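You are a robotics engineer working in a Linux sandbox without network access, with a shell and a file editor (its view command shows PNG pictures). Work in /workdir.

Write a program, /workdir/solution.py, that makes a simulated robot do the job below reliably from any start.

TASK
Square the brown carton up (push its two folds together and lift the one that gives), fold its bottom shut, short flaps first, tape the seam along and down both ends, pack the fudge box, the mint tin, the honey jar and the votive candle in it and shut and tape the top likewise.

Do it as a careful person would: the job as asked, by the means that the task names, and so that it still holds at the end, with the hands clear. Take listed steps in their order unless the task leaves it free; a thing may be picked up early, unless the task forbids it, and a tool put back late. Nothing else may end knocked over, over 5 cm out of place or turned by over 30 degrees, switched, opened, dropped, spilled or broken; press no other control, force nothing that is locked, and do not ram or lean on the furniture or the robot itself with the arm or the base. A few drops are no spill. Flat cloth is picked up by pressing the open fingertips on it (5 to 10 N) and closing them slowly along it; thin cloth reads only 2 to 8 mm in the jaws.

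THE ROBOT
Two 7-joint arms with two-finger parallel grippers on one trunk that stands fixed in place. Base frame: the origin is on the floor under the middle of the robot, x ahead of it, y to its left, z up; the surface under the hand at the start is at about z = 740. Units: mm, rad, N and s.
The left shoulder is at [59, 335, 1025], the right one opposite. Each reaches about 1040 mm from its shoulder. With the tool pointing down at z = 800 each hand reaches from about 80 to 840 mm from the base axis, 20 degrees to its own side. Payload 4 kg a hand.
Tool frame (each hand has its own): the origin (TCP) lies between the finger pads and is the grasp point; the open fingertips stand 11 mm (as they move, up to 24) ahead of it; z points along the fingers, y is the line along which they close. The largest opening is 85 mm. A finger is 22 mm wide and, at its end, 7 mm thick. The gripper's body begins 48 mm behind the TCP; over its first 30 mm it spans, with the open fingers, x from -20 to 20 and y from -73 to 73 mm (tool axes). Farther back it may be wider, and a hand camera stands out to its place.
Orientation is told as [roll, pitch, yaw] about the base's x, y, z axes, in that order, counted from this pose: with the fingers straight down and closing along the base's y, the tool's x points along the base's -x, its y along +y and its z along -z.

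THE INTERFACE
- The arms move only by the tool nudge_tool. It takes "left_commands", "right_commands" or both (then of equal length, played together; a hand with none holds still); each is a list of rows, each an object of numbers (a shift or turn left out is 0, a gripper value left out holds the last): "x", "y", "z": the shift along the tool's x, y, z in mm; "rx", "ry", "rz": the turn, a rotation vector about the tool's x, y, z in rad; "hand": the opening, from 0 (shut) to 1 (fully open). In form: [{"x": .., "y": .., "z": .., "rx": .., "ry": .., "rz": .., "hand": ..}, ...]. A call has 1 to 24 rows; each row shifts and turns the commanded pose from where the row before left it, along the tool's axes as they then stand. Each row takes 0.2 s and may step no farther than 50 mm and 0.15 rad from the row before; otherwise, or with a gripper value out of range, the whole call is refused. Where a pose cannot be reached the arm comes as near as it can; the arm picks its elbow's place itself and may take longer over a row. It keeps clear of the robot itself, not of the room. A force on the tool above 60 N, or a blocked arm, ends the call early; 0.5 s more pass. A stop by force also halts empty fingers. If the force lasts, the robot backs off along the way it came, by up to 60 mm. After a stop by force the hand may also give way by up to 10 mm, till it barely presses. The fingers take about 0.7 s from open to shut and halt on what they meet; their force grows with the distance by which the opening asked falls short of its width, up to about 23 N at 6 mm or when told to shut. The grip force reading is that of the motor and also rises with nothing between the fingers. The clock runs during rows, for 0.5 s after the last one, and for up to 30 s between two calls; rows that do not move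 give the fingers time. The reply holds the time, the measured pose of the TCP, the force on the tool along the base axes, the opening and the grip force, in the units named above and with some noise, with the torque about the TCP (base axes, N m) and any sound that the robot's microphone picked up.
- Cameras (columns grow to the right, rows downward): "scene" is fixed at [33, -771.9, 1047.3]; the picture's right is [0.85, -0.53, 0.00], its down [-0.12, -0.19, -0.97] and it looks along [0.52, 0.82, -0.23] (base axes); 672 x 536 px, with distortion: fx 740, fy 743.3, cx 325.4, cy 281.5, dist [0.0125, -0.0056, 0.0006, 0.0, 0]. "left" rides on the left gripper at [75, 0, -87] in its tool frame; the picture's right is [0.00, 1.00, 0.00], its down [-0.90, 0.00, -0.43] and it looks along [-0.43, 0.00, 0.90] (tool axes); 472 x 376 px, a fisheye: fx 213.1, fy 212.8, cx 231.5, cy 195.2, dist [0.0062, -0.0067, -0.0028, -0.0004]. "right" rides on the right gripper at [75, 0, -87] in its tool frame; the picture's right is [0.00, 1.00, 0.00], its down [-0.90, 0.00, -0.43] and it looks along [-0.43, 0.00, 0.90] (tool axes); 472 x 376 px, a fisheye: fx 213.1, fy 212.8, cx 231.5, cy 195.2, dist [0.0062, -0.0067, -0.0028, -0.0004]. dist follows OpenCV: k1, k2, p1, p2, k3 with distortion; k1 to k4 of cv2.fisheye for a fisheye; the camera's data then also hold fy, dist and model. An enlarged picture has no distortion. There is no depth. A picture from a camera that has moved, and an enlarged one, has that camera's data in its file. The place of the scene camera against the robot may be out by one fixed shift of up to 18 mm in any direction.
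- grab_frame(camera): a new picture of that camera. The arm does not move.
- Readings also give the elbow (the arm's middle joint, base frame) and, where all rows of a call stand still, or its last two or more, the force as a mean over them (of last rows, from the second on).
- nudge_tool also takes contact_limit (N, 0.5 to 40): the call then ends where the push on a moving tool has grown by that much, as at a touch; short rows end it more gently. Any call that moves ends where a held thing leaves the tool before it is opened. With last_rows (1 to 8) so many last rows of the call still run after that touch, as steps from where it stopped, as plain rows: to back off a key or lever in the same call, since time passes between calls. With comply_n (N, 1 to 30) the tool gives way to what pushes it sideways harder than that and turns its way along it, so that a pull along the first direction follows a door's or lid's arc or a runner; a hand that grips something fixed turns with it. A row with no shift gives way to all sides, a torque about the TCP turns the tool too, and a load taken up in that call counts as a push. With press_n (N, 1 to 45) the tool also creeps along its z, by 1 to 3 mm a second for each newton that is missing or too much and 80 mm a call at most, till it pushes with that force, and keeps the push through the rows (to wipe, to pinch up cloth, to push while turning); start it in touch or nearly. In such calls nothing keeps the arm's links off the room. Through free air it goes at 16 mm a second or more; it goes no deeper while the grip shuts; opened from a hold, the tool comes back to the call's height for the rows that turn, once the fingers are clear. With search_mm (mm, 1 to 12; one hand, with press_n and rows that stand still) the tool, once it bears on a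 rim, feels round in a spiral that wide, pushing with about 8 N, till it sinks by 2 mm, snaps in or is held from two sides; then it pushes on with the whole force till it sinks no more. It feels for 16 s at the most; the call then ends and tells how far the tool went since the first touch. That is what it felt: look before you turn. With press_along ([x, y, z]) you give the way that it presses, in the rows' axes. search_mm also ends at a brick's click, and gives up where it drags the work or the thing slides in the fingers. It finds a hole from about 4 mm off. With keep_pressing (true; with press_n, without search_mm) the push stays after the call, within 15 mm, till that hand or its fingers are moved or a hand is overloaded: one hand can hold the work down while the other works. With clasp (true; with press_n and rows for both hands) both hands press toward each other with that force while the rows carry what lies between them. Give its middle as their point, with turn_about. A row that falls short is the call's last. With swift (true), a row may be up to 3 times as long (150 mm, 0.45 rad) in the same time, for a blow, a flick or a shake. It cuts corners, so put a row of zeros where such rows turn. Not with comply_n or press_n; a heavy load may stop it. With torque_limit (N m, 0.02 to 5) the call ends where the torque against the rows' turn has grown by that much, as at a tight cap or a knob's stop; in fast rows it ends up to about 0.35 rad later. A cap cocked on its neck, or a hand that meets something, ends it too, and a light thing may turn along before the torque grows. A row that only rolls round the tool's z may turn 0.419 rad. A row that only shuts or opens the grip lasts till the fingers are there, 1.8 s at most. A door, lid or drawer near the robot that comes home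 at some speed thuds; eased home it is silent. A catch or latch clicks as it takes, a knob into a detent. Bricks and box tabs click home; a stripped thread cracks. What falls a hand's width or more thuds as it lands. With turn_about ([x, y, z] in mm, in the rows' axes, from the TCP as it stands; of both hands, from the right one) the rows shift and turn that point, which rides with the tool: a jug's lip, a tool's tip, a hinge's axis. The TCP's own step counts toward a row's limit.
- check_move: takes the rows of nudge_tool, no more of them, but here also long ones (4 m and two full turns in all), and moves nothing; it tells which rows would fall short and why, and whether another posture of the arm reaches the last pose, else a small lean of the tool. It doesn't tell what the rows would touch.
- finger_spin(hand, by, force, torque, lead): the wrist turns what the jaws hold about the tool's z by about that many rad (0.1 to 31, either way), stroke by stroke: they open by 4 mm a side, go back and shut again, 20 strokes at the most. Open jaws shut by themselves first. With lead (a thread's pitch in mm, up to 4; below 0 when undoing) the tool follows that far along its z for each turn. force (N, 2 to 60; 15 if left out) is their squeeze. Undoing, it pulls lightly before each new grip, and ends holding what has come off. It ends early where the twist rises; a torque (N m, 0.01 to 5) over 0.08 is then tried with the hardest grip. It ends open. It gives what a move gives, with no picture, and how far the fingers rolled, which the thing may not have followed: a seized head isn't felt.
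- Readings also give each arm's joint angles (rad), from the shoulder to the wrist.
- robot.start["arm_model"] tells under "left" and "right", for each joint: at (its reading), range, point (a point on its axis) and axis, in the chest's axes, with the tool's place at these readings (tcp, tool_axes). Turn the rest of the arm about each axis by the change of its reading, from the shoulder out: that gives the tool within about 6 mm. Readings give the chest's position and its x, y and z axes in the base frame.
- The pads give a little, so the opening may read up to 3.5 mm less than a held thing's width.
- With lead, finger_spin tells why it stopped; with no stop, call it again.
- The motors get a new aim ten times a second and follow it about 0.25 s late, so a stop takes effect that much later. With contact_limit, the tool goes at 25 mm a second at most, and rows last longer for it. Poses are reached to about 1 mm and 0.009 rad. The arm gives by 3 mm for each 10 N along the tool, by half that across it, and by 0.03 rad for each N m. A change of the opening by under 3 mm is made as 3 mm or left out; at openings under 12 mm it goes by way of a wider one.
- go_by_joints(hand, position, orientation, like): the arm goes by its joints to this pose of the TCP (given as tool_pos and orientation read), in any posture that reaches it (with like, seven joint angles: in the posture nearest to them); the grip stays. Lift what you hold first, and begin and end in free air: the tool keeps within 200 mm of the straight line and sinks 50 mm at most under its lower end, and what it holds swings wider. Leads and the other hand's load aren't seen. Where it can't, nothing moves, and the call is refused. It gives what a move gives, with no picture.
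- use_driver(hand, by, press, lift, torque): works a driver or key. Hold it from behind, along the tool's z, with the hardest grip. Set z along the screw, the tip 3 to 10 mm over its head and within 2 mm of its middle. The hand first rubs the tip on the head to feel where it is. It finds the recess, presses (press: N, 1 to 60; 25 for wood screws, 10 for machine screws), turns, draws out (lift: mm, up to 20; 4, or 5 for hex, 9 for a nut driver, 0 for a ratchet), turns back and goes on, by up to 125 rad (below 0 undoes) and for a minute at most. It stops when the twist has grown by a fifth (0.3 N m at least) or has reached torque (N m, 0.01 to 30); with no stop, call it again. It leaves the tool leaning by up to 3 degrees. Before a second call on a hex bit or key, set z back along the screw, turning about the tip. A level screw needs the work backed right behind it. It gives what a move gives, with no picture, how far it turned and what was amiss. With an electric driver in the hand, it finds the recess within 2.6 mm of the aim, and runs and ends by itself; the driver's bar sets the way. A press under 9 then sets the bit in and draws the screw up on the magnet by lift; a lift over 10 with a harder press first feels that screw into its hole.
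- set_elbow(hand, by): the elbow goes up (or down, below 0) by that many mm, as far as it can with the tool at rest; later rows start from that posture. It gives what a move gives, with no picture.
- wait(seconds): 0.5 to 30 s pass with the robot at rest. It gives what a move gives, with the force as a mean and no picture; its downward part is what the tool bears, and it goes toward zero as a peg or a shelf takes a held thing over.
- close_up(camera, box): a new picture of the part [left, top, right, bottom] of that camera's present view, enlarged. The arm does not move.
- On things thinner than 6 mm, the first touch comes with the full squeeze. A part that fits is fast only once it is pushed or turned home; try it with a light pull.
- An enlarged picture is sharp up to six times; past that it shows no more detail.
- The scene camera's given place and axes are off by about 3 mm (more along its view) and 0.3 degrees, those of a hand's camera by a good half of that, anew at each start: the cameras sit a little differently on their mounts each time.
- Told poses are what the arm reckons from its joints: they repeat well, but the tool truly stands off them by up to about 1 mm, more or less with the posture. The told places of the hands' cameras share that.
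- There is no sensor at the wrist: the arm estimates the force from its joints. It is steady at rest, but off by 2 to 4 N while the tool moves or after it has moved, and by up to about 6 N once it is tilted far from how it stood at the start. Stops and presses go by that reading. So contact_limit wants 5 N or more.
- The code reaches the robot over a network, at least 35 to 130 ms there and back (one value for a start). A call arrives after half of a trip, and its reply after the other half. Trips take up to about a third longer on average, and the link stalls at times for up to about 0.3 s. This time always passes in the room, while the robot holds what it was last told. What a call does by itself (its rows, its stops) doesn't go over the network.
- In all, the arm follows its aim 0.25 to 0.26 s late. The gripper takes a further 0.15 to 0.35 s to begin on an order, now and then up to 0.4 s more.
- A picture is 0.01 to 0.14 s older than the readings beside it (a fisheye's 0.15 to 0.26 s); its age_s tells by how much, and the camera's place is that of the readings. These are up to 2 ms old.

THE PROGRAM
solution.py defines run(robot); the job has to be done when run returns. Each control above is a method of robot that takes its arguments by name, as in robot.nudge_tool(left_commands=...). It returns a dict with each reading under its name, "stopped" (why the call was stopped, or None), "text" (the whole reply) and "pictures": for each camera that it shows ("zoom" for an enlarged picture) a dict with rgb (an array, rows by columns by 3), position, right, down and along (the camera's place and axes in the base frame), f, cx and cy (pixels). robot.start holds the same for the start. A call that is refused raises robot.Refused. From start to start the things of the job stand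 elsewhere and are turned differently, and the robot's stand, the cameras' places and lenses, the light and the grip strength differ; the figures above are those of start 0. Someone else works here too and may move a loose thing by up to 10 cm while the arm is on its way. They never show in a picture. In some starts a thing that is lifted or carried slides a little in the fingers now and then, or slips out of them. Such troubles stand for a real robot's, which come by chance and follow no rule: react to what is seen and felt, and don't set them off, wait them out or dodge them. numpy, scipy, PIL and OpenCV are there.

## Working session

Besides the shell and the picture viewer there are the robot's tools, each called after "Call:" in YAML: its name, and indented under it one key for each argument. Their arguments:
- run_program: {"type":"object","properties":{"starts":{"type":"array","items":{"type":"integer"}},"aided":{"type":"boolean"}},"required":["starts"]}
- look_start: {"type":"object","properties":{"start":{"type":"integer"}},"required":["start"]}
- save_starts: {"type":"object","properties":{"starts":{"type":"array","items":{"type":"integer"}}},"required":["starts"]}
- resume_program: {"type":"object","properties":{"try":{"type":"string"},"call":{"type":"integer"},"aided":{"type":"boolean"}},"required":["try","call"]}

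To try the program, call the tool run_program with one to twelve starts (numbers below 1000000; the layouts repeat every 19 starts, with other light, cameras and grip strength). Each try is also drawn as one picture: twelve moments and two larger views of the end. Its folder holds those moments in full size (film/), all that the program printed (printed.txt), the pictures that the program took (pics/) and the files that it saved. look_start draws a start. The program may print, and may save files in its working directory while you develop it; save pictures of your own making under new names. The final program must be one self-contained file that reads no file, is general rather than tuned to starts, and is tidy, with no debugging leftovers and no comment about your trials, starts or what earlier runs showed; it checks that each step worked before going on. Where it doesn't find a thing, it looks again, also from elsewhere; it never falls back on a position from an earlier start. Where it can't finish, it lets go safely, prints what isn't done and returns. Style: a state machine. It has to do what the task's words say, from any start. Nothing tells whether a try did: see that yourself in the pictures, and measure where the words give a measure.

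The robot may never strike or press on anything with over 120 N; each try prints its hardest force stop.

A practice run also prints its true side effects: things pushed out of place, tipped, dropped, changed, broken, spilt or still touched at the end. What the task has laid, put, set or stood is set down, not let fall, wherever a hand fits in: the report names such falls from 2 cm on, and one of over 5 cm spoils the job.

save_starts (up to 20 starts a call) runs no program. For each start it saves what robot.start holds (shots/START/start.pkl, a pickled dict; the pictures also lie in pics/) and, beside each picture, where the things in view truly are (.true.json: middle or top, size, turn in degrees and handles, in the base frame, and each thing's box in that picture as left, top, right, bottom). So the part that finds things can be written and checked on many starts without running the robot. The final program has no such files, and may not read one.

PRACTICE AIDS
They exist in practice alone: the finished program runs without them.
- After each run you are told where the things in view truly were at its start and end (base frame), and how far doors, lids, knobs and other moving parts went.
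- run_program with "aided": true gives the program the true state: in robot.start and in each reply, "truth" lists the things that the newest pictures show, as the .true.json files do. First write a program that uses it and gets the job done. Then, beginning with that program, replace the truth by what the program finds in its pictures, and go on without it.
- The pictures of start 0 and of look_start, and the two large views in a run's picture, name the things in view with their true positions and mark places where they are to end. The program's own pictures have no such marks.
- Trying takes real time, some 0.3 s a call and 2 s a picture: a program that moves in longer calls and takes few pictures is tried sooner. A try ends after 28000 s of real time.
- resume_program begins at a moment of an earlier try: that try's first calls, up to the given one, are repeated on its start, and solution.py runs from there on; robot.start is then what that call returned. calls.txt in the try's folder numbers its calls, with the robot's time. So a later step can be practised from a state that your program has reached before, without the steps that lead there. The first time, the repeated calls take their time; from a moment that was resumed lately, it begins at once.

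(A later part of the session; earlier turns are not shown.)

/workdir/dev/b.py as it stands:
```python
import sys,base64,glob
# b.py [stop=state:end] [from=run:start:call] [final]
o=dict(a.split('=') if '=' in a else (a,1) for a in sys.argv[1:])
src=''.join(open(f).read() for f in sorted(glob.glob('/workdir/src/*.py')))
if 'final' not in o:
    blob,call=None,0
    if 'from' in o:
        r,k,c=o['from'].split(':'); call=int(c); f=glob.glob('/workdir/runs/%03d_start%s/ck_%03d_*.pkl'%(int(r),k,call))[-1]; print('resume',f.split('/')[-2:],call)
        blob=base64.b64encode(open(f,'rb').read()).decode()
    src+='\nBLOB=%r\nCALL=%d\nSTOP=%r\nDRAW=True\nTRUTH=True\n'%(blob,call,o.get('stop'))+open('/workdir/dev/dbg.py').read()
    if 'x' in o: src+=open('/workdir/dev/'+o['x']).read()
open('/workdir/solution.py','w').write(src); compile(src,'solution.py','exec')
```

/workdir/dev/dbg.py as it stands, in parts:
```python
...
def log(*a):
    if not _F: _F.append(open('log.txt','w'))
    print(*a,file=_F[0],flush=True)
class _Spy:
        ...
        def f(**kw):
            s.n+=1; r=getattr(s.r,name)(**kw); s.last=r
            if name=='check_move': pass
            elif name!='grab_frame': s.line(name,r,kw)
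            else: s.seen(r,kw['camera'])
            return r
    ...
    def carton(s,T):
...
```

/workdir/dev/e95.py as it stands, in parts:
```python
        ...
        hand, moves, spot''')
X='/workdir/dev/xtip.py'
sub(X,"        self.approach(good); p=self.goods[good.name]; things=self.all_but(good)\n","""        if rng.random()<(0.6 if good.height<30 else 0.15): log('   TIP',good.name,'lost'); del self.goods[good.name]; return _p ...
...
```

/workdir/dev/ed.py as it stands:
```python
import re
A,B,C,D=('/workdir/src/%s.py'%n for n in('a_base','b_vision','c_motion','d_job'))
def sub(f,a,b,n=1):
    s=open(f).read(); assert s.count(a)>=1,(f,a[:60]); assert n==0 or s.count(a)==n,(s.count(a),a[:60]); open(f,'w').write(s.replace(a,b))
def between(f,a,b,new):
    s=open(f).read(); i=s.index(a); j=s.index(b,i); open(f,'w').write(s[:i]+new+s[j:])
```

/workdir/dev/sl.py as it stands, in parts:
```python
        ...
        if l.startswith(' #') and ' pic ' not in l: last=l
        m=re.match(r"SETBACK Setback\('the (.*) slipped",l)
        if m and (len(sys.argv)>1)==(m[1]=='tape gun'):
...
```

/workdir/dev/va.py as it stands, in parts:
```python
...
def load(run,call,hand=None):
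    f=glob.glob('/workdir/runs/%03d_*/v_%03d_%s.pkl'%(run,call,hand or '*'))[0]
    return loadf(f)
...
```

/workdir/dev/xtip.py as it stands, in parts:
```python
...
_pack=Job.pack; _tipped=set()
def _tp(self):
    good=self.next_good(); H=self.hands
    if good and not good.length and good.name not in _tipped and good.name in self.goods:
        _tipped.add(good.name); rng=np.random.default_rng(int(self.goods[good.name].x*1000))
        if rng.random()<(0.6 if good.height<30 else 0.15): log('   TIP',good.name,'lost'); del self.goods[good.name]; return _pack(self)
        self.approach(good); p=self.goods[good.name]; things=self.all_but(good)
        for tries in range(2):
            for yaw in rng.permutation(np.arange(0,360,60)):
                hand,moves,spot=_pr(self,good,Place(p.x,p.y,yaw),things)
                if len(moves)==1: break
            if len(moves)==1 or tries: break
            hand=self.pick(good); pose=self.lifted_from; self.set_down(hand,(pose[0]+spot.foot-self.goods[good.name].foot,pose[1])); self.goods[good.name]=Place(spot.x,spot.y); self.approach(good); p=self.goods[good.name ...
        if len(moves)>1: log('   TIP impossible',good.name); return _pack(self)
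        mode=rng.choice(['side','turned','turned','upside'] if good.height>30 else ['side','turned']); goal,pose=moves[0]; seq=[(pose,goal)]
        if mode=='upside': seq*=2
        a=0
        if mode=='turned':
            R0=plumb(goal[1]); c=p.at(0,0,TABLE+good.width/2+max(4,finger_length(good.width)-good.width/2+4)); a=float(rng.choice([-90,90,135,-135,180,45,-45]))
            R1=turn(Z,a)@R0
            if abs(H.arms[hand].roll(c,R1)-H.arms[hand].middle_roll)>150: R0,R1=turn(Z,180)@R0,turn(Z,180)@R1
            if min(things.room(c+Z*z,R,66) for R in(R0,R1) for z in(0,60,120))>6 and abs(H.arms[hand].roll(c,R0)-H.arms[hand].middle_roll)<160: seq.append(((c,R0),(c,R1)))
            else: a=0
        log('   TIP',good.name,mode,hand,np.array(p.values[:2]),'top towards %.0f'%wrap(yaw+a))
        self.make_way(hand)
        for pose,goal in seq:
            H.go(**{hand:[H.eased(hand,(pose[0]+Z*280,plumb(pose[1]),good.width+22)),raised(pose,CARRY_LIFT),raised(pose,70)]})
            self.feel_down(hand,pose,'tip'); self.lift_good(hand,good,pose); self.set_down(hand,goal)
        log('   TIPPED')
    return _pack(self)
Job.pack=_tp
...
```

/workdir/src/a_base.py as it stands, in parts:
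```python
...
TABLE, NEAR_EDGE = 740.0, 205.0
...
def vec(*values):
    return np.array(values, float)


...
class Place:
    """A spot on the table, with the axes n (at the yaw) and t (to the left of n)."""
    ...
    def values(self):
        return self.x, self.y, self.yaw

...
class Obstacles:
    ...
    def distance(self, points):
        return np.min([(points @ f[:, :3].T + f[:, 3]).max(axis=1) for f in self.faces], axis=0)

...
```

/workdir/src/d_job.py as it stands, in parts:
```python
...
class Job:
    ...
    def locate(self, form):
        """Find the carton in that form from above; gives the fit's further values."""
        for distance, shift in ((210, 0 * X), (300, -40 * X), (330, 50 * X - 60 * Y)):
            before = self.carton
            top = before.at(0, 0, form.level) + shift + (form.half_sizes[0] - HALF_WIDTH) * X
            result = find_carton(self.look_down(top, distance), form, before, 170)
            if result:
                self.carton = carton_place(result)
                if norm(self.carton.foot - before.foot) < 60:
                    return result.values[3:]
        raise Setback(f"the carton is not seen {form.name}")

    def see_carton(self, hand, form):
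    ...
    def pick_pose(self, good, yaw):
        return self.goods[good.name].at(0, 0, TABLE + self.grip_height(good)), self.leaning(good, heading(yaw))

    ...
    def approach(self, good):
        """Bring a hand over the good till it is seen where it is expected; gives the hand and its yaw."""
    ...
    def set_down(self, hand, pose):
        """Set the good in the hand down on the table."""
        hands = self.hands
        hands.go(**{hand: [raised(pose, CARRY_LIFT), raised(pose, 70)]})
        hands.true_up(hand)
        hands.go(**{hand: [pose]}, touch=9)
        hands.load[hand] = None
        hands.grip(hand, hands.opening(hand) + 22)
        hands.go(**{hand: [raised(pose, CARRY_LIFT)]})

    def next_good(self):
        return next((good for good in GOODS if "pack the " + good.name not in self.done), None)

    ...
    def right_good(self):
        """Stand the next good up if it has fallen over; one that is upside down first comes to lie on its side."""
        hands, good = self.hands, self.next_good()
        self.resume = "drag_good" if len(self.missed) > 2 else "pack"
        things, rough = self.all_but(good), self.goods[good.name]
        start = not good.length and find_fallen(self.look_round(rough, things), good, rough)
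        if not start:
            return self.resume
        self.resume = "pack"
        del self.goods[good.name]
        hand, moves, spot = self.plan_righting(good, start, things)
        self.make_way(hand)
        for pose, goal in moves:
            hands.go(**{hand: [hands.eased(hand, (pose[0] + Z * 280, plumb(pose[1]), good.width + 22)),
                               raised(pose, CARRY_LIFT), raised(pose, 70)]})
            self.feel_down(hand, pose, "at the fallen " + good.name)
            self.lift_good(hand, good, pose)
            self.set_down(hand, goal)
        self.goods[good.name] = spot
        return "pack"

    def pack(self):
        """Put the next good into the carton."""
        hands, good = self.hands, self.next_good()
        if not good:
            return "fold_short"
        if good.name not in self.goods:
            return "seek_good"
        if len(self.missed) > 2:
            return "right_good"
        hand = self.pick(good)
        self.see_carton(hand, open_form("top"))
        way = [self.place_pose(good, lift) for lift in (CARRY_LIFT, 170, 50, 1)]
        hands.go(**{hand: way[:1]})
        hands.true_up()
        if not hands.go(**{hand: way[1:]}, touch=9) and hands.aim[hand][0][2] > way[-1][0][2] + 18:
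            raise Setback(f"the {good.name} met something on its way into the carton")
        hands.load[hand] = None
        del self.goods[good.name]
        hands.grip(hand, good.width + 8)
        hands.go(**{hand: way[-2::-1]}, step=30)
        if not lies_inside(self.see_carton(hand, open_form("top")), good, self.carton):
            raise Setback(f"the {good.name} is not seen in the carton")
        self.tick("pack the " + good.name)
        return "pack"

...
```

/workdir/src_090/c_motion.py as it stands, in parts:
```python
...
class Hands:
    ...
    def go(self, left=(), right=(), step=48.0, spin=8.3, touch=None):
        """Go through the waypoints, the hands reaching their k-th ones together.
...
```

```bash
cd /workdir/dev; cat > e96.py <<'EOF'
from ed import *
sub(B,'''        if result:
            return Place(*result.values)
    return None


def find_stray''','''        if result and not (known and known.distance(vec(*result.values[:2], TABLE + good.height)[None])[0] < 6):
            return Place(*result.values)
    return None


def find_stray''')
sub(D,'''        hands.go(**{hand: [pose]}, touch=9)
        hands.load[hand] = None
''','''        hands.go(**{hand: [pose]}, touch=9)
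        hands.load[hand] = self.lifted_from = None
''')
sub(D,'''        hands.load[hand] = None
        del self.goods[good.name]
''','''        hands.load[hand] = self.lifted_from = None
        del self.goods[good.name]
''')
sub(D,'''        hands, good = self.hands, self.next_good()
        self.resume = "drag_good" if''','''        hands, good, self.lifted_from = self.hands, self.next_good(), None
        self.resume = "drag_good" if''')
sub(D,'''        """Put the next good into the carton."""''','''        """Put the next good into the carton. One that has been lifted and not set down again has fallen."""''')
sub(D,'''        if len(self.missed) > 2:
            return "right_good"
''','''        if self.lifted_from:
            self.approach(good)
        if self.lifted_from or len(self.missed) > 2:
            return "right_good"
''')
X='/workdir/dev/xtip.py'
sub(X,"del self.goods[good.name]; return _pack(self)","self.lifted_from=self.pick_pose(good,0); return _pack(self)")
sub(X,"        log('   TIPPED')\n","        log('   TIPPED'); self.lifted_from=goal\n")
sub(X,"0.6 if good.height<30 else 0.15","0.7 if good.height<30 else 0.15")
sub(X,"self.goods[good.name].x*1000","self.goods[good.name].x*1001")
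EOF
python3 e96.py; grep -n "lifted_from" ../src/*.py; python3 b.py x=xtip.py stop=fold_short:top
```

```text
../src/d_job.py:24:        self.station = self.leaflet = self.lifted_from = None
../src/d_job.py:62:                    self.set_down(hand, self.lifted_from)
../src/d_job.py:867:        hands.load[hand], self.lifted_from, self.missed = good.name, pose, []
../src/d_job.py:904:        hands.load[hand] = self.lifted_from = None
../src/d_job.py:972:        hands, good, self.lifted_from = self.hands, self.next_good(), None
../src/d_job.py:998:        if self.lifted_from:
../src/d_job.py:1000:        if self.lifted_from or len(self.missed) > 2:
../src/d_job.py:1009:        hands.load[hand] = self.lifted_from = None
```

Call:
run_program:
  starts: [166,158,164,165,155,159]

```text
start 166: the program ran to its end; ended at 859 s after 492 calls; force stops 0; side effects: none; picture: runs/095_start166/film.png
truly, at the start (base frame, mm): brown carton middle [324.0, -94.0, 742.0], turned -72.0 degrees; fudge box middle [590.0, 67.0, 755.0], turned 159.0 degrees; brown carton inside top [281.0, -107.0, 818.0], turned -72.0 degrees; mint tin middle [319.0, 152.0, 752.0], turned 27.0 degrees; honey jar middle [421.0, 112.0, 761.0], turned -176.0 degrees; votive candle middle [372.0, 280.0, 759.0], turned -97.0 degrees; leaflet middle [670.0, -221.0, 873.0], turned -87.0 degrees; brown carton back top flap middle [454.0, -209.0, 751.0], turned to 0.0 degrees (shut 90.0, open 0.0); brown carton back wall middle [370.0, -236.0, 751.0], turned to 178.0 degrees (shut 90.0, open 0.0); brown carton front top flap middle [408.0, -66.0, 742.0], turned to 0.0 degrees (shut 90.0, open 0.0); brown carton left top flap middle [394.0, -34.0, 748.0], turned to 0.0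 degrees (shut 90.0, open 0.0); brown carton left wall middle [313.0, -60.0, 748.0], turned to 2.0 degrees (shut 90.0, open 0.0); brown carton back bottom flap middle [285.0, -263.0, 751.0], turned to 0.0 degrees (shut 90.0, open 0.0); brown carton front bottom flap middle [239.0, -121.0, 742.0], turned to 0.0 degrees (shut 90.0, open 0.0); brown carton left bottom flap middle [232.0, -86.0, 748.0], turned to 0.0 degrees (shut 90.0, open 0.0); marker pen middle [820.0, 300.0, 749.0], turned -58.0 degrees
truly, at the end (base frame, mm): brown carton middle [475.0, -207.0, 792.0], turned -90.0 degrees; fudge box middle [364.0, -198.0, 761.0], turned 90.0 degrees; brown carton inside top [398.0, -206.0, 748.0], turned -90.0 degrees; mint tin middle [384.0, -280.0, 760.0], turned 81.0 degrees; honey jar middle [443.0, -187.0, 767.0], turned -51.0 degrees; votive candle middle [439.0, -239.0, 766.0], turned 8.0 degrees; brown carton back top flap middle [322.0, -212.0, 881.0], turned to 1.2 degrees (shut 90.0, open 0.0); brown carton left top flap middle [399.0, -97.0, 877.0], turned to 0.0 degrees (shut 90.0, open 0.0); brown carton front top flap middle [475.0, -207.0, 881.0], turned to -0.3 degrees (shut 90.0, open 0.0); brown carton right top flap middle [397.0, -321.0, 877.0], turned to -0.0 degrees (shut 90.0, open 0.0); brown carton back wall middle [321.0, -212.0, 792.0], turned to 92.5 degrees (shut 90.0, open 0.0); brown carton left wall middle [399.0, -97.0, 792.0], turned to 87.5 degrees (shut 90.0, open 0.0); brown carton right wall middle [397.0, -321.0, 792.0], turned to 87.5 degrees (shut 90.0, open 0.0); brown carton back bottom flap middle [360.0, -212.0, 742.0], turned to 90.2 degrees (shut 90.0, open 0.0); brown carton left bottom flap middle [400.0, -136.0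, 746.0], turned to 89.9 degrees (shut 90.0, open 0.0); brown carton right bottom flap middle [396.0, -283.0, 746.0], turned to 89.9 degrees (shut 90.0, open 0.0)
truly, parts that move: brown carton back top flap turns from 90 (shut) to 0 (open) degrees: 0 at the start, 0 to 1.9 on the way, 1.2 at the end; brown carton back wall turns from 90 (shut) to 0 (open) degrees: 178 at the start, 45 to 178 on the way, 92.5 at the end; brown carton front top flap turns from 90 (shut) to 0 (open) degrees: 0 at the start, -0.3 to 1.3 on the way, -0.3 at the end; brown carton left top flap turns from 90 (shut) to 0 (open) degrees: 0 at the start, 0 to 0 on the way, 0 at the end; brown carton left wall turns from 90 (shut) to 0 (open) degrees: 2 at the start, 2 to 135 on the way, 87.5 at the end; brown carton back bottom flap turns from 90 (shut) to 0 (open) degrees: 0 at the start, 0 to 90.4 on the way, 90.2 at the end; brown carton front bottom flap turns from 90 (shut) to 0 (open) degrees: 0 at the start, 0 to 90.4 on the way, 90.2 at the end; brown carton left bottom flap turns from 90 (shut) to 0 (open) degrees: 0 at the start, 0 to 151.7 on the way, 89.9 at the end
pack (top): the mint tin is not where it was
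pack (top): the mint tin has been moved
pack (top): the honey jar is not where it was
Not done: fold the top shut, tape the top

start 158: the program ran to its end; ended at 793 s after 453 calls; force stops 0; side effects: none; picture: runs/095_start158/film.png
truly, at the start (base frame, mm): brown carton middle [435.0, -125.0, 742.0], turned -90.0 degrees; fudge box middle [465.0, 105.0, 755.0], turned -112.0 degrees; brown carton inside top [390.0, -125.0, 818.0], turned -90.0 degrees; mint tin middle [608.0, -8.0, 752.0], turned -43.0 degrees; honey jar middle [637.0, 164.0, 761.0], turned -59.0 degrees; votive candle middle [367.0, 227.0, 759.0], turned -26.0 degrees; brown carton back top flap middle [524.0, -275.0, 751.0], turned to 0.0 degrees (shut 90.0, open 0.0); brown carton back wall middle [435.0, -275.0, 751.0], turned to 178.0 degrees (shut 90.0, open 0.0); brown carton right top flap middle [520.0, -310.0, 744.0], turned to -0.0 degrees (shut 90.0, open 0.0); brown carton right wall middle [435.0, -310.0, 744.0], turned to 2.0 degrees (shut 90.0, open 0.0); brown carton back bottom flap middle [346.0, -275.0, 751.0], turned to 0.0 degrees (shut 90.0, open 0.0); brown carton front top flap middle [524.0, -125.0, 742.0], turned to 0.0 degrees (shut 90.0, open 0.0); brown carton right bottom flap middle [350.0, -310.0, 744.0], turned to -0.0 degrees (shut 90.0, open 0.0); brown carton left top flap middle [520.0, -90.0, 748.0], turned to 0.0 degrees (shut 90.0, open 0.0); brown carton left wall middle [435.0, -90.0, 748.0], turned to 2.0 degrees (shut 90.0, open 0.0); brown carton front bottom flap middle [346.0, -125.0, 742.0], turned to 0.0 degrees (shut 90.0, open 0.0)
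truly, at the end (base frame, mm): brown carton middle [521.0, -197.0, 792.0], turned -91.0 degrees; fudge box middle [409.0, -186.0, 761.0], turned -89.0 degrees; brown carton inside top [444.0, -195.0, 748.0], turned -91.0 degrees; mint tin middle [428.0, -268.0, 760.0], turned -11.0 degrees; honey jar middle [487.0, -176.0, 767.0], turned -136.0 degrees; votive candle middle [485.0, -225.0, 766.0], turned 99.0 degrees; brown carton back top flap middle [368.0, -201.0, 881.0], turned to 1.1 degrees (shut 90.0, open 0.0); brown carton left top flap middle [445.0, -87.0, 877.0], turned to -0.0 degrees (shut 90.0, open 0.0); brown carton front top flap middle [520.0, -197.0, 881.0], turned to 0.5 degrees (shut 90.0, open 0.0); brown carton right top flap middle [443.0, -311.0, 877.0], turned to -0.0 degrees (shut 90.0, open 0.0); brown carton back wall middle [367.0, -201.0, 792.0], turned to 92.5 degrees (shut 90.0, open 0.0); brown carton left wall middle [445.0, -87.0, 792.0], turned to 87.5 degrees (shut 90.0, open 0.0); brown carton right wall middle [442.0, -311.0, 792.0], turned to 87.5 degrees (shut 90.0, open 0.0); brown carton back bottom flap middle [405.0, -201.0, 742.0], turned to 90.2 degrees (shut 90.0, open 0.0); brown carton left bottom flap middle [447.0, -125.0, 746.0], turned to 89.9 degrees (shut 90.0, open 0.0); brown carton right bottom flap middle [441.0, -272.0, 746.0], turned to 89.9 degrees (shut 90.0, open 0.0)
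truly, parts that move: brown carton back top flap turns from 90 (shut) to 0 (open) degrees: 0 at the start, 0 to 1.9 on the way, 1.1 at the end; brown carton back wall turns from 90 (shut) to 0 (open) degrees: 178 at the start, 45 to 178 on the way, 92.5 at the end; brown carton right top flap turns from 90 (shut) to 0 (open) degrees: -0 at the start, -0 to -0 on the way, -0 at the end; brown carton right wall turns from 90 (shut) to 0 (open) degrees: 2 at the start, 2 to 135 on the way, 87.5 at the end; brown carton back bottom flap turns from 90 (shut) to 0 (open) degrees: 0 at the start, 0 to 90.4 on the way, 90.2 at the end; brown carton front top flap turns from 90 (shut) to 0 (open) degrees: 0 at the start, -0.1 to 1.2 on the way, 0.5 at the end; brown carton right bottom flap turns from 90 (shut) to 0 (open) degrees: -0 at the start, -0 to 153.5 on the way, 89.9 at the end; brown carton left top flap turns from 90 (shut) to 0 (open) degrees: 0 at the start, 0 to 0 on the way, -0 at the end
pack (top): the fudge box has been moved
pack (top): the honey jar is not where it was
Not done: fold the top shut, tape the top

start 164: the program ran to its end; ended at 885 s after 488 calls; force stops 0; side effects: none; picture: runs/095_start164/film.png
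truly, at the start (base frame, mm): brown carton middle [538.0, -158.0, 742.0], turned -90.0 degrees; fudge box middle [675.0, 30.0, 755.0], turned -12.0 degrees; brown carton inside top [493.0, -158.0, 818.0], turned -90.0 degrees; mint tin middle [417.0, 68.0, 752.0], turned -161.0 degrees; honey jar middle [363.0, -56.0, 761.0], turned 69.0 degrees; votive candle middle [446.0, 232.0, 759.0], turned -146.0 degrees; brown carton back bottom flap middle [448.0, -308.0, 751.0], turned to 0.0 degrees (shut 90.0, open 0.0); brown carton back wall middle [537.0, -308.0, 751.0], turned to 178.0 degrees (shut 90.0, open 0.0); brown carton right bottom flap middle [452.0, -343.0, 744.0], turned to -0.0 degrees (shut 90.0, open 0.0); brown carton right wall middle [537.0, -344.0, 744.0], turned to 2.0 degrees (shut 90.0, open 0.0); brown carton front bottom flap middle [449.0, -158.0, 742.0], turned to 0.0 degrees (shut 90.0, open 0.0); brown carton left bottom flap middle [453.0, -123.0, 748.0], turned to 0.0 degrees (shut 90.0, open 0.0); brown carton back top flap middle [626.0, -309.0, 751.0], turned to 0.0 degrees (shut 90.0, open 0.0); brown carton left wall middle [538.0, -123.0, 748.0], turned to 2.0 degrees (shut 90.0, open 0.0); brown carton front top flap middle [627.0, -159.0, 742.0], turned to 0.0 degrees (shut 90.0, open 0.0); brown carton left top flap middle [623.0, -124.0, 748.0], turned to 0.0 degrees (shut 90.0, open 0.0)
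truly, at the end (base frame, mm): brown carton middle [521.0, -258.0, 792.0], turned -92.0 degrees; fudge box middle [409.0, -247.0, 761.0], turned -90.0 degrees; brown carton inside top [445.0, -255.0, 748.0], turned -92.0 degrees; mint tin middle [423.0, -324.0, 760.0], turned -133.0 degrees; honey jar middle [490.0, -240.0, 766.0], turned -58.0 degrees; votive candle middle [481.0, -285.0, 766.0], turned -22.0 degrees; brown carton back top flap middle [368.0, -258.0, 881.0], turned to 0.9 degrees (shut 90.0, open 0.0); brown carton right top flap middle [440.0, -370.0, 877.0], turned to 0.1 degrees (shut 90.0, open 0.0); brown carton left top flap middle [449.0, -146.0, 877.0], turned to -0.0 degrees (shut 90.0, open 0.0); brown carton front top flap middle [521.0, -258.0, 881.0], turned to -0.2 degrees (shut 90.0, open 0.0); brown carton back wall middle [368.0, -258.0, 792.0], turned to 92.5 degrees (shut 90.0, open 0.0); brown carton right wall middle [440.0, -370.0, 792.0], turned to 87.5 degrees (shut 90.0, open 0.0); brown carton left wall middle [449.0, -146.0, 792.0], turned to 87.5 degrees (shut 90.0, open 0.0); brown carton back bottom flap middle [406.0, -260.0, 742.0], turned to 90.2 degrees (shut 90.0, open 0.0); brown carton right bottom flap middle [440.0, -331.0, 746.0], turned to 89.9 degrees (shut 90.0, open 0.0); brown carton left bottom flap middle [449.0, -184.0, 746.0], turned to 89.9 degrees (shut 90.0, open 0.0)
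truly, parts that move: brown carton back bottom flap turns from 90 (shut) to 0 (open) degrees: 0 at the start, 0 to 90.4 on the way, 90.2 at the end; brown carton back wall turns from 90 (shut) to 0 (open) degrees: 178 at the start, 45 to 178 on the way, 92.5 at the end; brown carton right bottom flap turns from 90 (shut) to 0 (open) degrees: -0 at the start, -0 to 152.3 on the way, 89.9 at the end; brown carton right wall turns from 90 (shut) to 0 (open) degrees: 2 at the start, 2 to 135 on the way, 87.5 at the end; brown carton front bottom flap turns from 90 (shut) to 0 (open) degrees: 0 at the start, 0 to 90.4 on the way, 90.2 at the end; brown carton left bottom flap turns from 90 (shut) to 0 (open) degrees: 0 at the start, -0.1 to 153.4 on the way, 89.9 at the end; brown carton back top flap turns from 90 (shut) to 0 (open) degrees: 0 at the start, 0 to 1.4 on the way, 0.9 at the end; brown carton left wall turns from 90 (shut) to 0 (open) degrees: 2 at the start, 2 to 135 on the way, 87.5 at the end
tape (bottom): the tape gun slipped out of the right hand
pack (top): the honey jar is not where it was
Not done: fold the top shut, tape the top

start 165: the program ran to its end; ended at 795 s after 440 calls; force stops 0; side effects: none; picture: runs/095_start165/film.png
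truly, at the start (base frame, mm): brown carton middle [344.0, -186.0, 742.0], turned -71.0 degrees; fudge box middle [607.0, 204.0, 755.0], turned -28.0 degrees; brown carton inside top [301.0, -200.0, 818.0], turned -71.0 degrees; mint tin middle [345.0, 160.0, 752.0], turned -91.0 degrees; honey jar middle [438.0, 36.0, 761.0], turned -8.0 degrees; votive candle middle [536.0, -82.0, 759.0], turned 161.0 degrees; green tape gun middle [430.0, -526.0, 769.0], turned 24.0 degrees; brown carton back top flap middle [476.0, -299.0, 751.0], turned to 0.0 degrees (shut 90.0, open 0.0); brown carton right wall middle [403.0, -361.0, 744.0], turned to 2.0 degrees (shut 90.0, open 0.0); brown carton back wall middle [392.0, -328.0, 751.0], turned to 178.0 degrees (shut 90.0, open 0.0); leaflet middle [721.0, -124.0, 873.0], turned -98.0 degrees; brown carton right bottom flap middle [322.0, -388.0, 744.0], turned to -0.0 degrees (shut 90.0, open 0.0); brown carton back bottom flap middle [307.0, -356.0, 751.0], turned to 0.0 degrees (shut 90.0, open 0.0); brown carton left top flap middle [413.0, -125.0, 748.0], turned to 0.0 degrees (shut 90.0, open 0.0); brown carton front top flap middle [428.0, -157.0, 742.0], turned to 0.0 degrees (shut 90.0, open 0.0); brown carton left wall middle [332.0, -152.0, 748.0], turned to 2.0 degrees (shut 90.0, open 0.0)
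truly, at the end (base frame, mm): brown carton middle [486.0, -258.0, 792.0], turned -92.0 degrees; fudge box middle [376.0, -244.0, 761.0], turned -91.0 degrees; brown carton inside top [410.0, -256.0, 748.0], turned -92.0 degrees; mint tin middle [391.0, -327.0, 760.0], turned -79.0 degrees; honey jar middle [454.0, -236.0, 767.0], turned -124.0 degrees; votive candle middle [450.0, -287.0, 766.0], turned -163.0 degrees; brown carton back top flap middle [334.0, -260.0, 881.0], turned to 1.3 degrees (shut 90.0, open 0.0); brown carton right top flap middle [406.0, -371.0, 877.0], turned to 0.2 degrees (shut 90.0, open 0.0); brown carton left top flap middle [413.0, -147.0, 877.0], turned to 0.0 degrees (shut 90.0, open 0.0); brown carton front top flap middle [487.0, -258.0, 881.0], turned to -0.7 degrees (shut 90.0, open 0.0); brown carton back wall middle [333.0, -260.0, 792.0], turned to 92.5 degrees (shut 90.0, open 0.0); brown carton right wall middle [406.0, -371.0, 792.0], turned to 87.5 degrees (shut 90.0, open 0.0); brown carton left wall middle [413.0, -147.0, 792.0], turned to 87.5 degrees (shut 90.0, open 0.0); brown carton back bottom flap middle [371.0, -261.0, 742.0], turned to 90.2 degrees (shut 90.0, open 0.0); brown carton right bottom flap middle [405.0, -333.0, 746.0], turned to 89.9 degrees (shut 90.0, open 0.0); brown carton left bottom flap middle [414.0, -185.0, 746.0], turned to 89.9 degrees (shut 90.0, open 0.0)
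truly, parts that move: brown carton back top flap turns from 90 (shut) to 0 (open) degrees: 0 at the start, 0 to 1.7 on the way, 1.3 at the end; brown carton right wall turns from 90 (shut) to 0 (open) degrees: 2 at the start, 2 to 135 on the way, 87.5 at the end; brown carton back wall turns from 90 (shut) to 0 (open) degrees: 178 at the start, 45 to 178 on the way, 92.5 at the end; brown carton right bottom flap turns from 90 (shut) to 0 (open) degrees: -0 at the start, -0 to 152.6 on the way, 89.9 at the end; brown carton back bottom flap turns from 90 (shut) to 0 (open) degrees: 0 at the start, 0 to 90.4 on the way, 90.2 at the end; brown carton left top flap turns from 90 (shut) to 0 (open) degrees: 0 at the start, 0 to 0 on the way, 0 at the end; brown carton front top flap turns from 90 (shut) to 0 (open) degrees: 0 at the start, -0.7 to 1.4 on the way, -0.7 at the end; brown carton left wall turns from 90 (shut) to 0 (open) degrees: 2 at the start, 2 to 135.1 on the way, 87.5 at the end
pack (top): the honey jar is not where it was
Not done: fold the top shut, tape the top

start 155: the program ran to its end; ended at 932 s after 535 calls; force stops 0; side effects: none; picture: runs/095_start155/film.png
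truly, at the start (base frame, mm): brown carton middle [392.0, -99.0, 742.0], turned -86.0 degrees; fudge box middle [490.0, 198.0, 755.0], turned 110.0 degrees; brown carton inside top [348.0, -103.0, 818.0], turned -86.0 degrees; mint tin middle [384.0, 156.0, 752.0], turned -149.0 degrees; honey jar middle [376.0, 245.0, 761.0], turned 41.0 degrees; votive candle middle [620.0, 64.0, 759.0], turned -145.0 degrees; brown carton back top flap middle [492.0, -242.0, 751.0], turned to 0.0 degrees (shut 90.0, open 0.0); brown carton back wall middle [403.0, -249.0, 751.0], turned to 178.0 degrees (shut 90.0, open 0.0); brown carton back bottom flap middle [315.0, -256.0, 751.0], turned to 0.0 degrees (shut 90.0, open 0.0); brown carton front top flap middle [481.0, -93.0, 742.0], turned to 0.0 degrees (shut 90.0, open 0.0); brown carton left top flap middle [474.0, -58.0, 748.0], turned to 0.0 degrees (shut 90.0, open 0.0); brown carton left wall middle [389.0, -64.0, 748.0], turned to 2.0 degrees (shut 90.0, open 0.0); brown carton front bottom flap middle [303.0, -106.0, 742.0], turned to 0.0 degrees (shut 90.0, open 0.0); green tape gun middle [556.0, -506.0, 769.0], turned 3.0 degrees; brown carton left bottom flap middle [305.0, -71.0, 748.0], turned to 0.0 degrees (shut 90.0, open 0.0); leaflet middle [817.0, -114.0, 873.0], turned -91.0 degrees
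truly, at the end (base frame, mm): brown carton middle [525.0, -198.0, 792.0], turned -91.0 degrees; fudge box middle [415.0, -185.0, 761.0], turned 90.0 degrees; brown carton inside top [449.0, -197.0, 748.0], turned -91.0 degrees; mint tin middle [436.0, -269.0, 760.0], turned 48.0 degrees; honey jar middle [492.0, -169.0, 767.0], turned 17.0 degrees; votive candle middle [493.0, -225.0, 766.0], turned -128.0 degrees; brown carton back top flap middle [373.0, -203.0, 881.0], turned to 1.3 degrees (shut 90.0, open 0.0); brown carton left top flap middle [450.0, -88.0, 877.0], turned to 0.0 degrees (shut 90.0, open 0.0); brown carton front top flap middle [526.0, -198.0, 881.0], turned to -0.2 degrees (shut 90.0, open 0.0); brown carton right top flap middle [448.0, -312.0, 877.0], turned to 0.1 degrees (shut 90.0, open 0.0); brown carton back wall middle [372.0, -203.0, 792.0], turned to 92.6 degrees (shut 90.0, open 0.0); brown carton left wall middle [450.0, -88.0, 792.0], turned to 87.4 degrees (shut 90.0, open 0.0); brown carton right wall middle [447.0, -312.0, 792.0], turned to 87.4 degrees (shut 90.0, open 0.0); brown carton back bottom flap middle [410.0, -203.0, 742.0], turned to 90.2 degrees (shut 90.0, open 0.0); brown carton left bottom flap middle [451.0, -126.0, 746.0], turned to 89.9 degrees (shut 90.0, open 0.0); brown carton right bottom flap middle [446.0, -274.0, 746.0], turned to 89.9 degrees (shut 90.0, open 0.0)
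truly, parts that move: brown carton back top flap turns from 90 (shut) to 0 (open) degrees: 0 at the start, 0 to 1.9 on the way, 1.3 at the end; brown carton back wall turns from 90 (shut) to 0 (open) degrees: 178 at the start, 45 to 178 on the way, 92.6 at the end; brown carton back bottom flap turns from 90 (shut) to 0 (open) degrees: 0 at the start, 0 to 90.4 on the way, 90.2 at the end; brown carton front top flap turns from 90 (shut) to 0 (open) degrees: 0 at the start, -0.2 to 1.1 on the way, -0.2 at the end; brown carton left top flap turns from 90 (shut) to 0 (open) degrees: 0 at the start, 0 to 0 on the way, 0 at the end; brown carton left wall turns from 90 (shut) to 0 (open) degrees: 2 at the start, 2 to 135 on the way, 87.4 at the end; brown carton front bottom flap turns from 90 (shut) to 0 (open) degrees: 0 at the start, 0 to 90.4 on the way, 90.2 at the end; brown carton left bottom flap turns from 90 (shut) to 0 (open) degrees: 0 at the start, 0 to 151.6 on the way, 89.9 at the end
pack (top): the mint tin slipped out of the left hand
pack (top): the mint tin is not where it was
pack (top): the honey jar slipped out of the left hand
pack (top): the honey jar is not where it was
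Not done: fold the top shut, tape the top

start 159: the program ran to its end; ended at 774 s after 426 calls; force stops 0; side effects: none; picture: runs/095_start159/film.png
truly, at the start (base frame, mm): brown carton middle [502.0, -146.0, 742.0], turned -113.0 degrees; fudge box middle [540.0, 170.0, 755.0], turned 110.0 degrees; brown carton inside top [461.0, -129.0, 818.0], turned -113.0 degrees; mint tin middle [455.0, 71.0, 752.0], turned -73.0 degrees; honey jar middle [565.0, 45.0, 761.0], turned 3.0 degrees; votive candle middle [656.0, 103.0, 759.0], turned 38.0 degrees; brown carton back wall middle [444.0, -284.0, 751.0], turned to 178.0 degrees (shut 90.0, open 0.0); brown carton back top flap middle [525.0, -319.0, 751.0], turned to 0.0 degrees (shut 90.0, open 0.0); brown carton back bottom flap middle [362.0, -249.0, 751.0], turned to 0.0 degrees (shut 90.0, open 0.0); brown carton right bottom flap middle [352.0, -283.0, 744.0], turned to -0.0 degrees (shut 90.0, open 0.0); brown carton front top flap middle [584.0, -181.0, 742.0], turned to 0.0 degrees (shut 90.0, open 0.0); brown carton left wall middle [516.0, -114.0, 748.0], turned to 2.0 degrees (shut 90.0, open 0.0); brown carton front bottom flap middle [421.0, -111.0, 742.0], turned to 0.0 degrees (shut 90.0, open 0.0); brown carton left top flap middle [594.0, -147.0, 748.0], turned to 0.0 degrees (shut 90.0, open 0.0); brown carton left bottom flap middle [438.0, -81.0, 748.0], turned to 0.0 degrees (shut 90.0, open 0.0)
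truly, at the end (base frame, mm): brown carton middle [524.0, -198.0, 792.0], turned -91.0 degrees; fudge box middle [413.0, -185.0, 761.0], turned 90.0 degrees; brown carton inside top [448.0, -196.0, 748.0], turned -91.0 degrees; mint tin middle [432.0, -267.0, 760.0], turned 60.0 degrees; honey jar middle [489.0, -173.0, 767.0], turned -33.0 degrees; votive candle middle [490.0, -224.0, 766.0], turned -16.0 degrees; brown carton back top flap middle [371.0, -201.0, 881.0], turned to 1.0 degrees (shut 90.0, open 0.0); brown carton left top flap middle [450.0, -88.0, 877.0], turned to 0.0 degrees (shut 90.0, open 0.0); brown carton front top flap middle [524.0, -198.0, 881.0], turned to 0.5 degrees (shut 90.0, open 0.0); brown carton right top flap middle [445.0, -311.0, 877.0], turned to -0.0 degrees (shut 90.0, open 0.0); brown carton back wall middle [371.0, -201.0, 792.0], turned to 92.6 degrees (shut 90.0, open 0.0); brown carton left wall middle [450.0, -88.0, 792.0], turned to 87.4 degrees (shut 90.0, open 0.0); brown carton right wall middle [445.0, -311.0, 792.0], turned to 87.4 degrees (shut 90.0, open 0.0); brown carton back bottom flap middle [409.0, -202.0, 742.0], turned to 90.2 degrees (shut 90.0, open 0.0); brown carton left bottom flap middle [451.0, -126.0, 746.0], turned to 89.9 degrees (shut 90.0, open 0.0); brown carton right bottom flap middle [444.0, -273.0, 746.0], turned to 89.9 degrees (shut 90.0, open 0.0)
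truly, parts that move: brown carton back wall turns from 90 (shut) to 0 (open) degrees: 178 at the start, 45 to 178 on the way, 92.6 at the end; brown carton back top flap turns from 90 (shut) to 0 (open) degrees: 0 at the start, 0 to 1.9 on the way, 1 at the end; brown carton back bottom flap turns from 90 (shut) to 0 (open) degrees: 0 at the start, 0 to 90.4 on the way, 90.2 at the end; brown carton right bottom flap turns from 90 (shut) to 0 (open) degrees: -0 at the start, -0 to 153.3 on the way, 89.9 at the end; brown carton front top flap turns from 90 (shut) to 0 (open) degrees: 0 at the start, 0 to 1.6 on the way, 0.5 at the end; brown carton left wall turns from 90 (shut) to 0 (open) degrees: 2 at the start, 2 to 135 on the way, 87.4 at the end; brown carton front bottom flap turns from 90 (shut) to 0 (open) degrees: 0 at the start, 0 to 90.3 on the way, 90.2 at the end; brown carton left top flap turns from 90 (shut) to 0 (open) degrees: 0 at the start, 0 to 0 on the way, 0 at the end
pack (top): the votive candle is not where it was
Not done: fold the top shut, tape the top
```

```bash
cd /workdir/dev; for k in 166 158 164 165 155 159; do echo == $k; grep -E "TIP |STRAY|FALLEN|PLAN|STATE drag|SETBACK|inside 0\.[1-3]" ../runs/095_start$k/log.txt | sed 's/ carton \[.*//; s/SETBACK Setback//' | cut -c1-90 | tr '\n' '|' | tr -s ' '; echo; done; cat > last_pics.py <<'EOF'
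import sys,glob,pickle,cv2,numpy as np
ims=[]
for d in sorted(glob.glob('/workdir/runs/%03d_start*'%int(sys.argv[1]))):
    fs=sorted(glob.glob(d+'/v_*.pkl'),key=lambda f:int(f.split('v_')[-1].split('_')[0]))
    im=pickle.load(open(fs[-1],'rb'))[0]['rgb'][10:200,110:354]; im=cv2.resize(im,None,fx=1.5,fy=1.5).copy(); cv2.putText(im,d[-3:],(4,16),0,.6,(255,255,0),2); ims.append(im)
while len(ims)%3: ims.append(0*ims[0])
cv2.imwrite('/workdir/pics/m.png',np.vstack([np.hstack(ims[i:i+3]) for i in range(0,len(ims),3)])[...,::-1])
EOF
python3 last_pics.py 95
```

```text
== 166
 TIP mint tin side left [528.7 179.6] top towards -120|('the mint tin is not where it was')| FALLEN mint tin [532.6 177.1 241.5]| PLAN left 1 [532.6 177.1 241.5]|('the mint tin has been moved')| TIP honey jar turned right [449.3 60.1] top towards -105|('the honey jar is not where it was')| FALLEN honey jar [458.8 58.3 254.4]| PLAN right 2 [450. 60. 315.]| TIP votive candle lost| FALLEN votive candle None|
== 158
('the fudge box has been moved')| TIP mint tin lost| FALLEN mint tin None| TIP honey jar turned left [529. 178.9] top towards 105|('the honey jar is not where it was')| STRAY honey jar [530. 174.4 0. ]| FALLEN honey jar [528.4 178.2 105.1]| PLAN left 2 [530. 180. 45.]| TIP impossible votive candle|
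== 164
('the tape gun slipped out of the right hand')| TIP mint tin lost| FALLEN mint tin None| TIP honey jar turned left [372.1 60.3] top towards 105|('the honey jar is not where it was')| STRAY honey jar [374. 56.5 0. ]| FALLEN honey jar [373.1 60.7 105. ]| PLAN right 2 [370. 60. 135.]| TIP votive candle upside left [445. 230.8] top towards 60| FALLEN votive candle None|
== 165
 TIP mint tin lost| FALLEN mint tin None| TIP honey jar turned right [450.2 60.1] top towards 75|('the honey jar is not where it was')| STRAY honey jar [449. 53.6 0. ]| FALLEN honey jar [452.6 58.3 73.6]| PLAN left 2 [450. 60. 45.]| TIP votive candle lost| FALLEN votive candle None|
== 155
 TIP mint tin lost| FALLEN mint tin None|('the mint tin slipped out of the left hand')|('the mint tin is not where it was')| FALLEN mint tin [444.7 70.7 132. ]| PLAN left 2 [450. 180. 45.]| TIP honey jar turned left [370.7 302.2] top towards -75|('the honey jar slipped out of the left hand')|('the honey jar is not where it was')| FALLEN honey jar [375.2 308.5 243.7]| PLAN left 1 [375.2 308.5 243.7]| TIP votive candle upside left [531.9 182.9] top towards 60| FALLEN votive candle None|
== 159
 TIP mint tin lost| FALLEN mint tin None| TIP impossible honey jar| TIP votive candle turned left [533. 182.3] top towards 15|('the votive candle is not where it was')| FALLEN votive candle [535.2 184.2 195.5]| PLAN left 2 [530. 180. 45.]|
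```

View /workdir/pics/m.png

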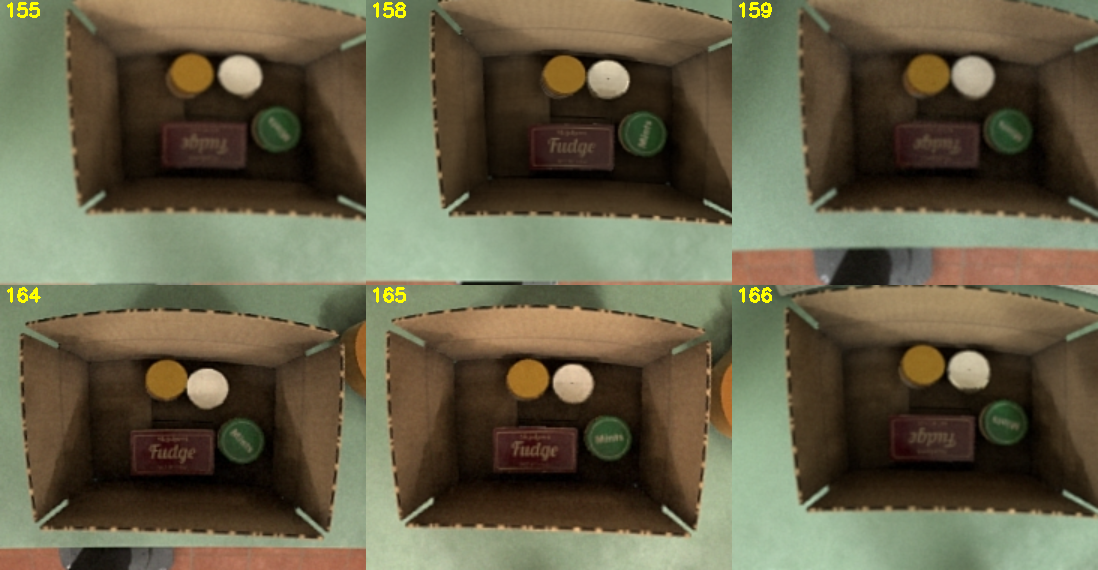

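```bash
cd /workdir; rm -rf src_096; cp -r src src_096; python3 dev/b.py final; awk 'length>120{print FILENAME": "FNR": "length}' solution.py; python3 -m pyflakes solution.py 2>&1 | head; grep -nE "open\(|pickle|truth|start [0-9]|debug|TODO" solution.py; wc -l solution.py; cp solution.py dev/final_096.py
```

```text
python3.13: No module named pyflakes
1353:    def check_open(self):
1980 solution.py
```

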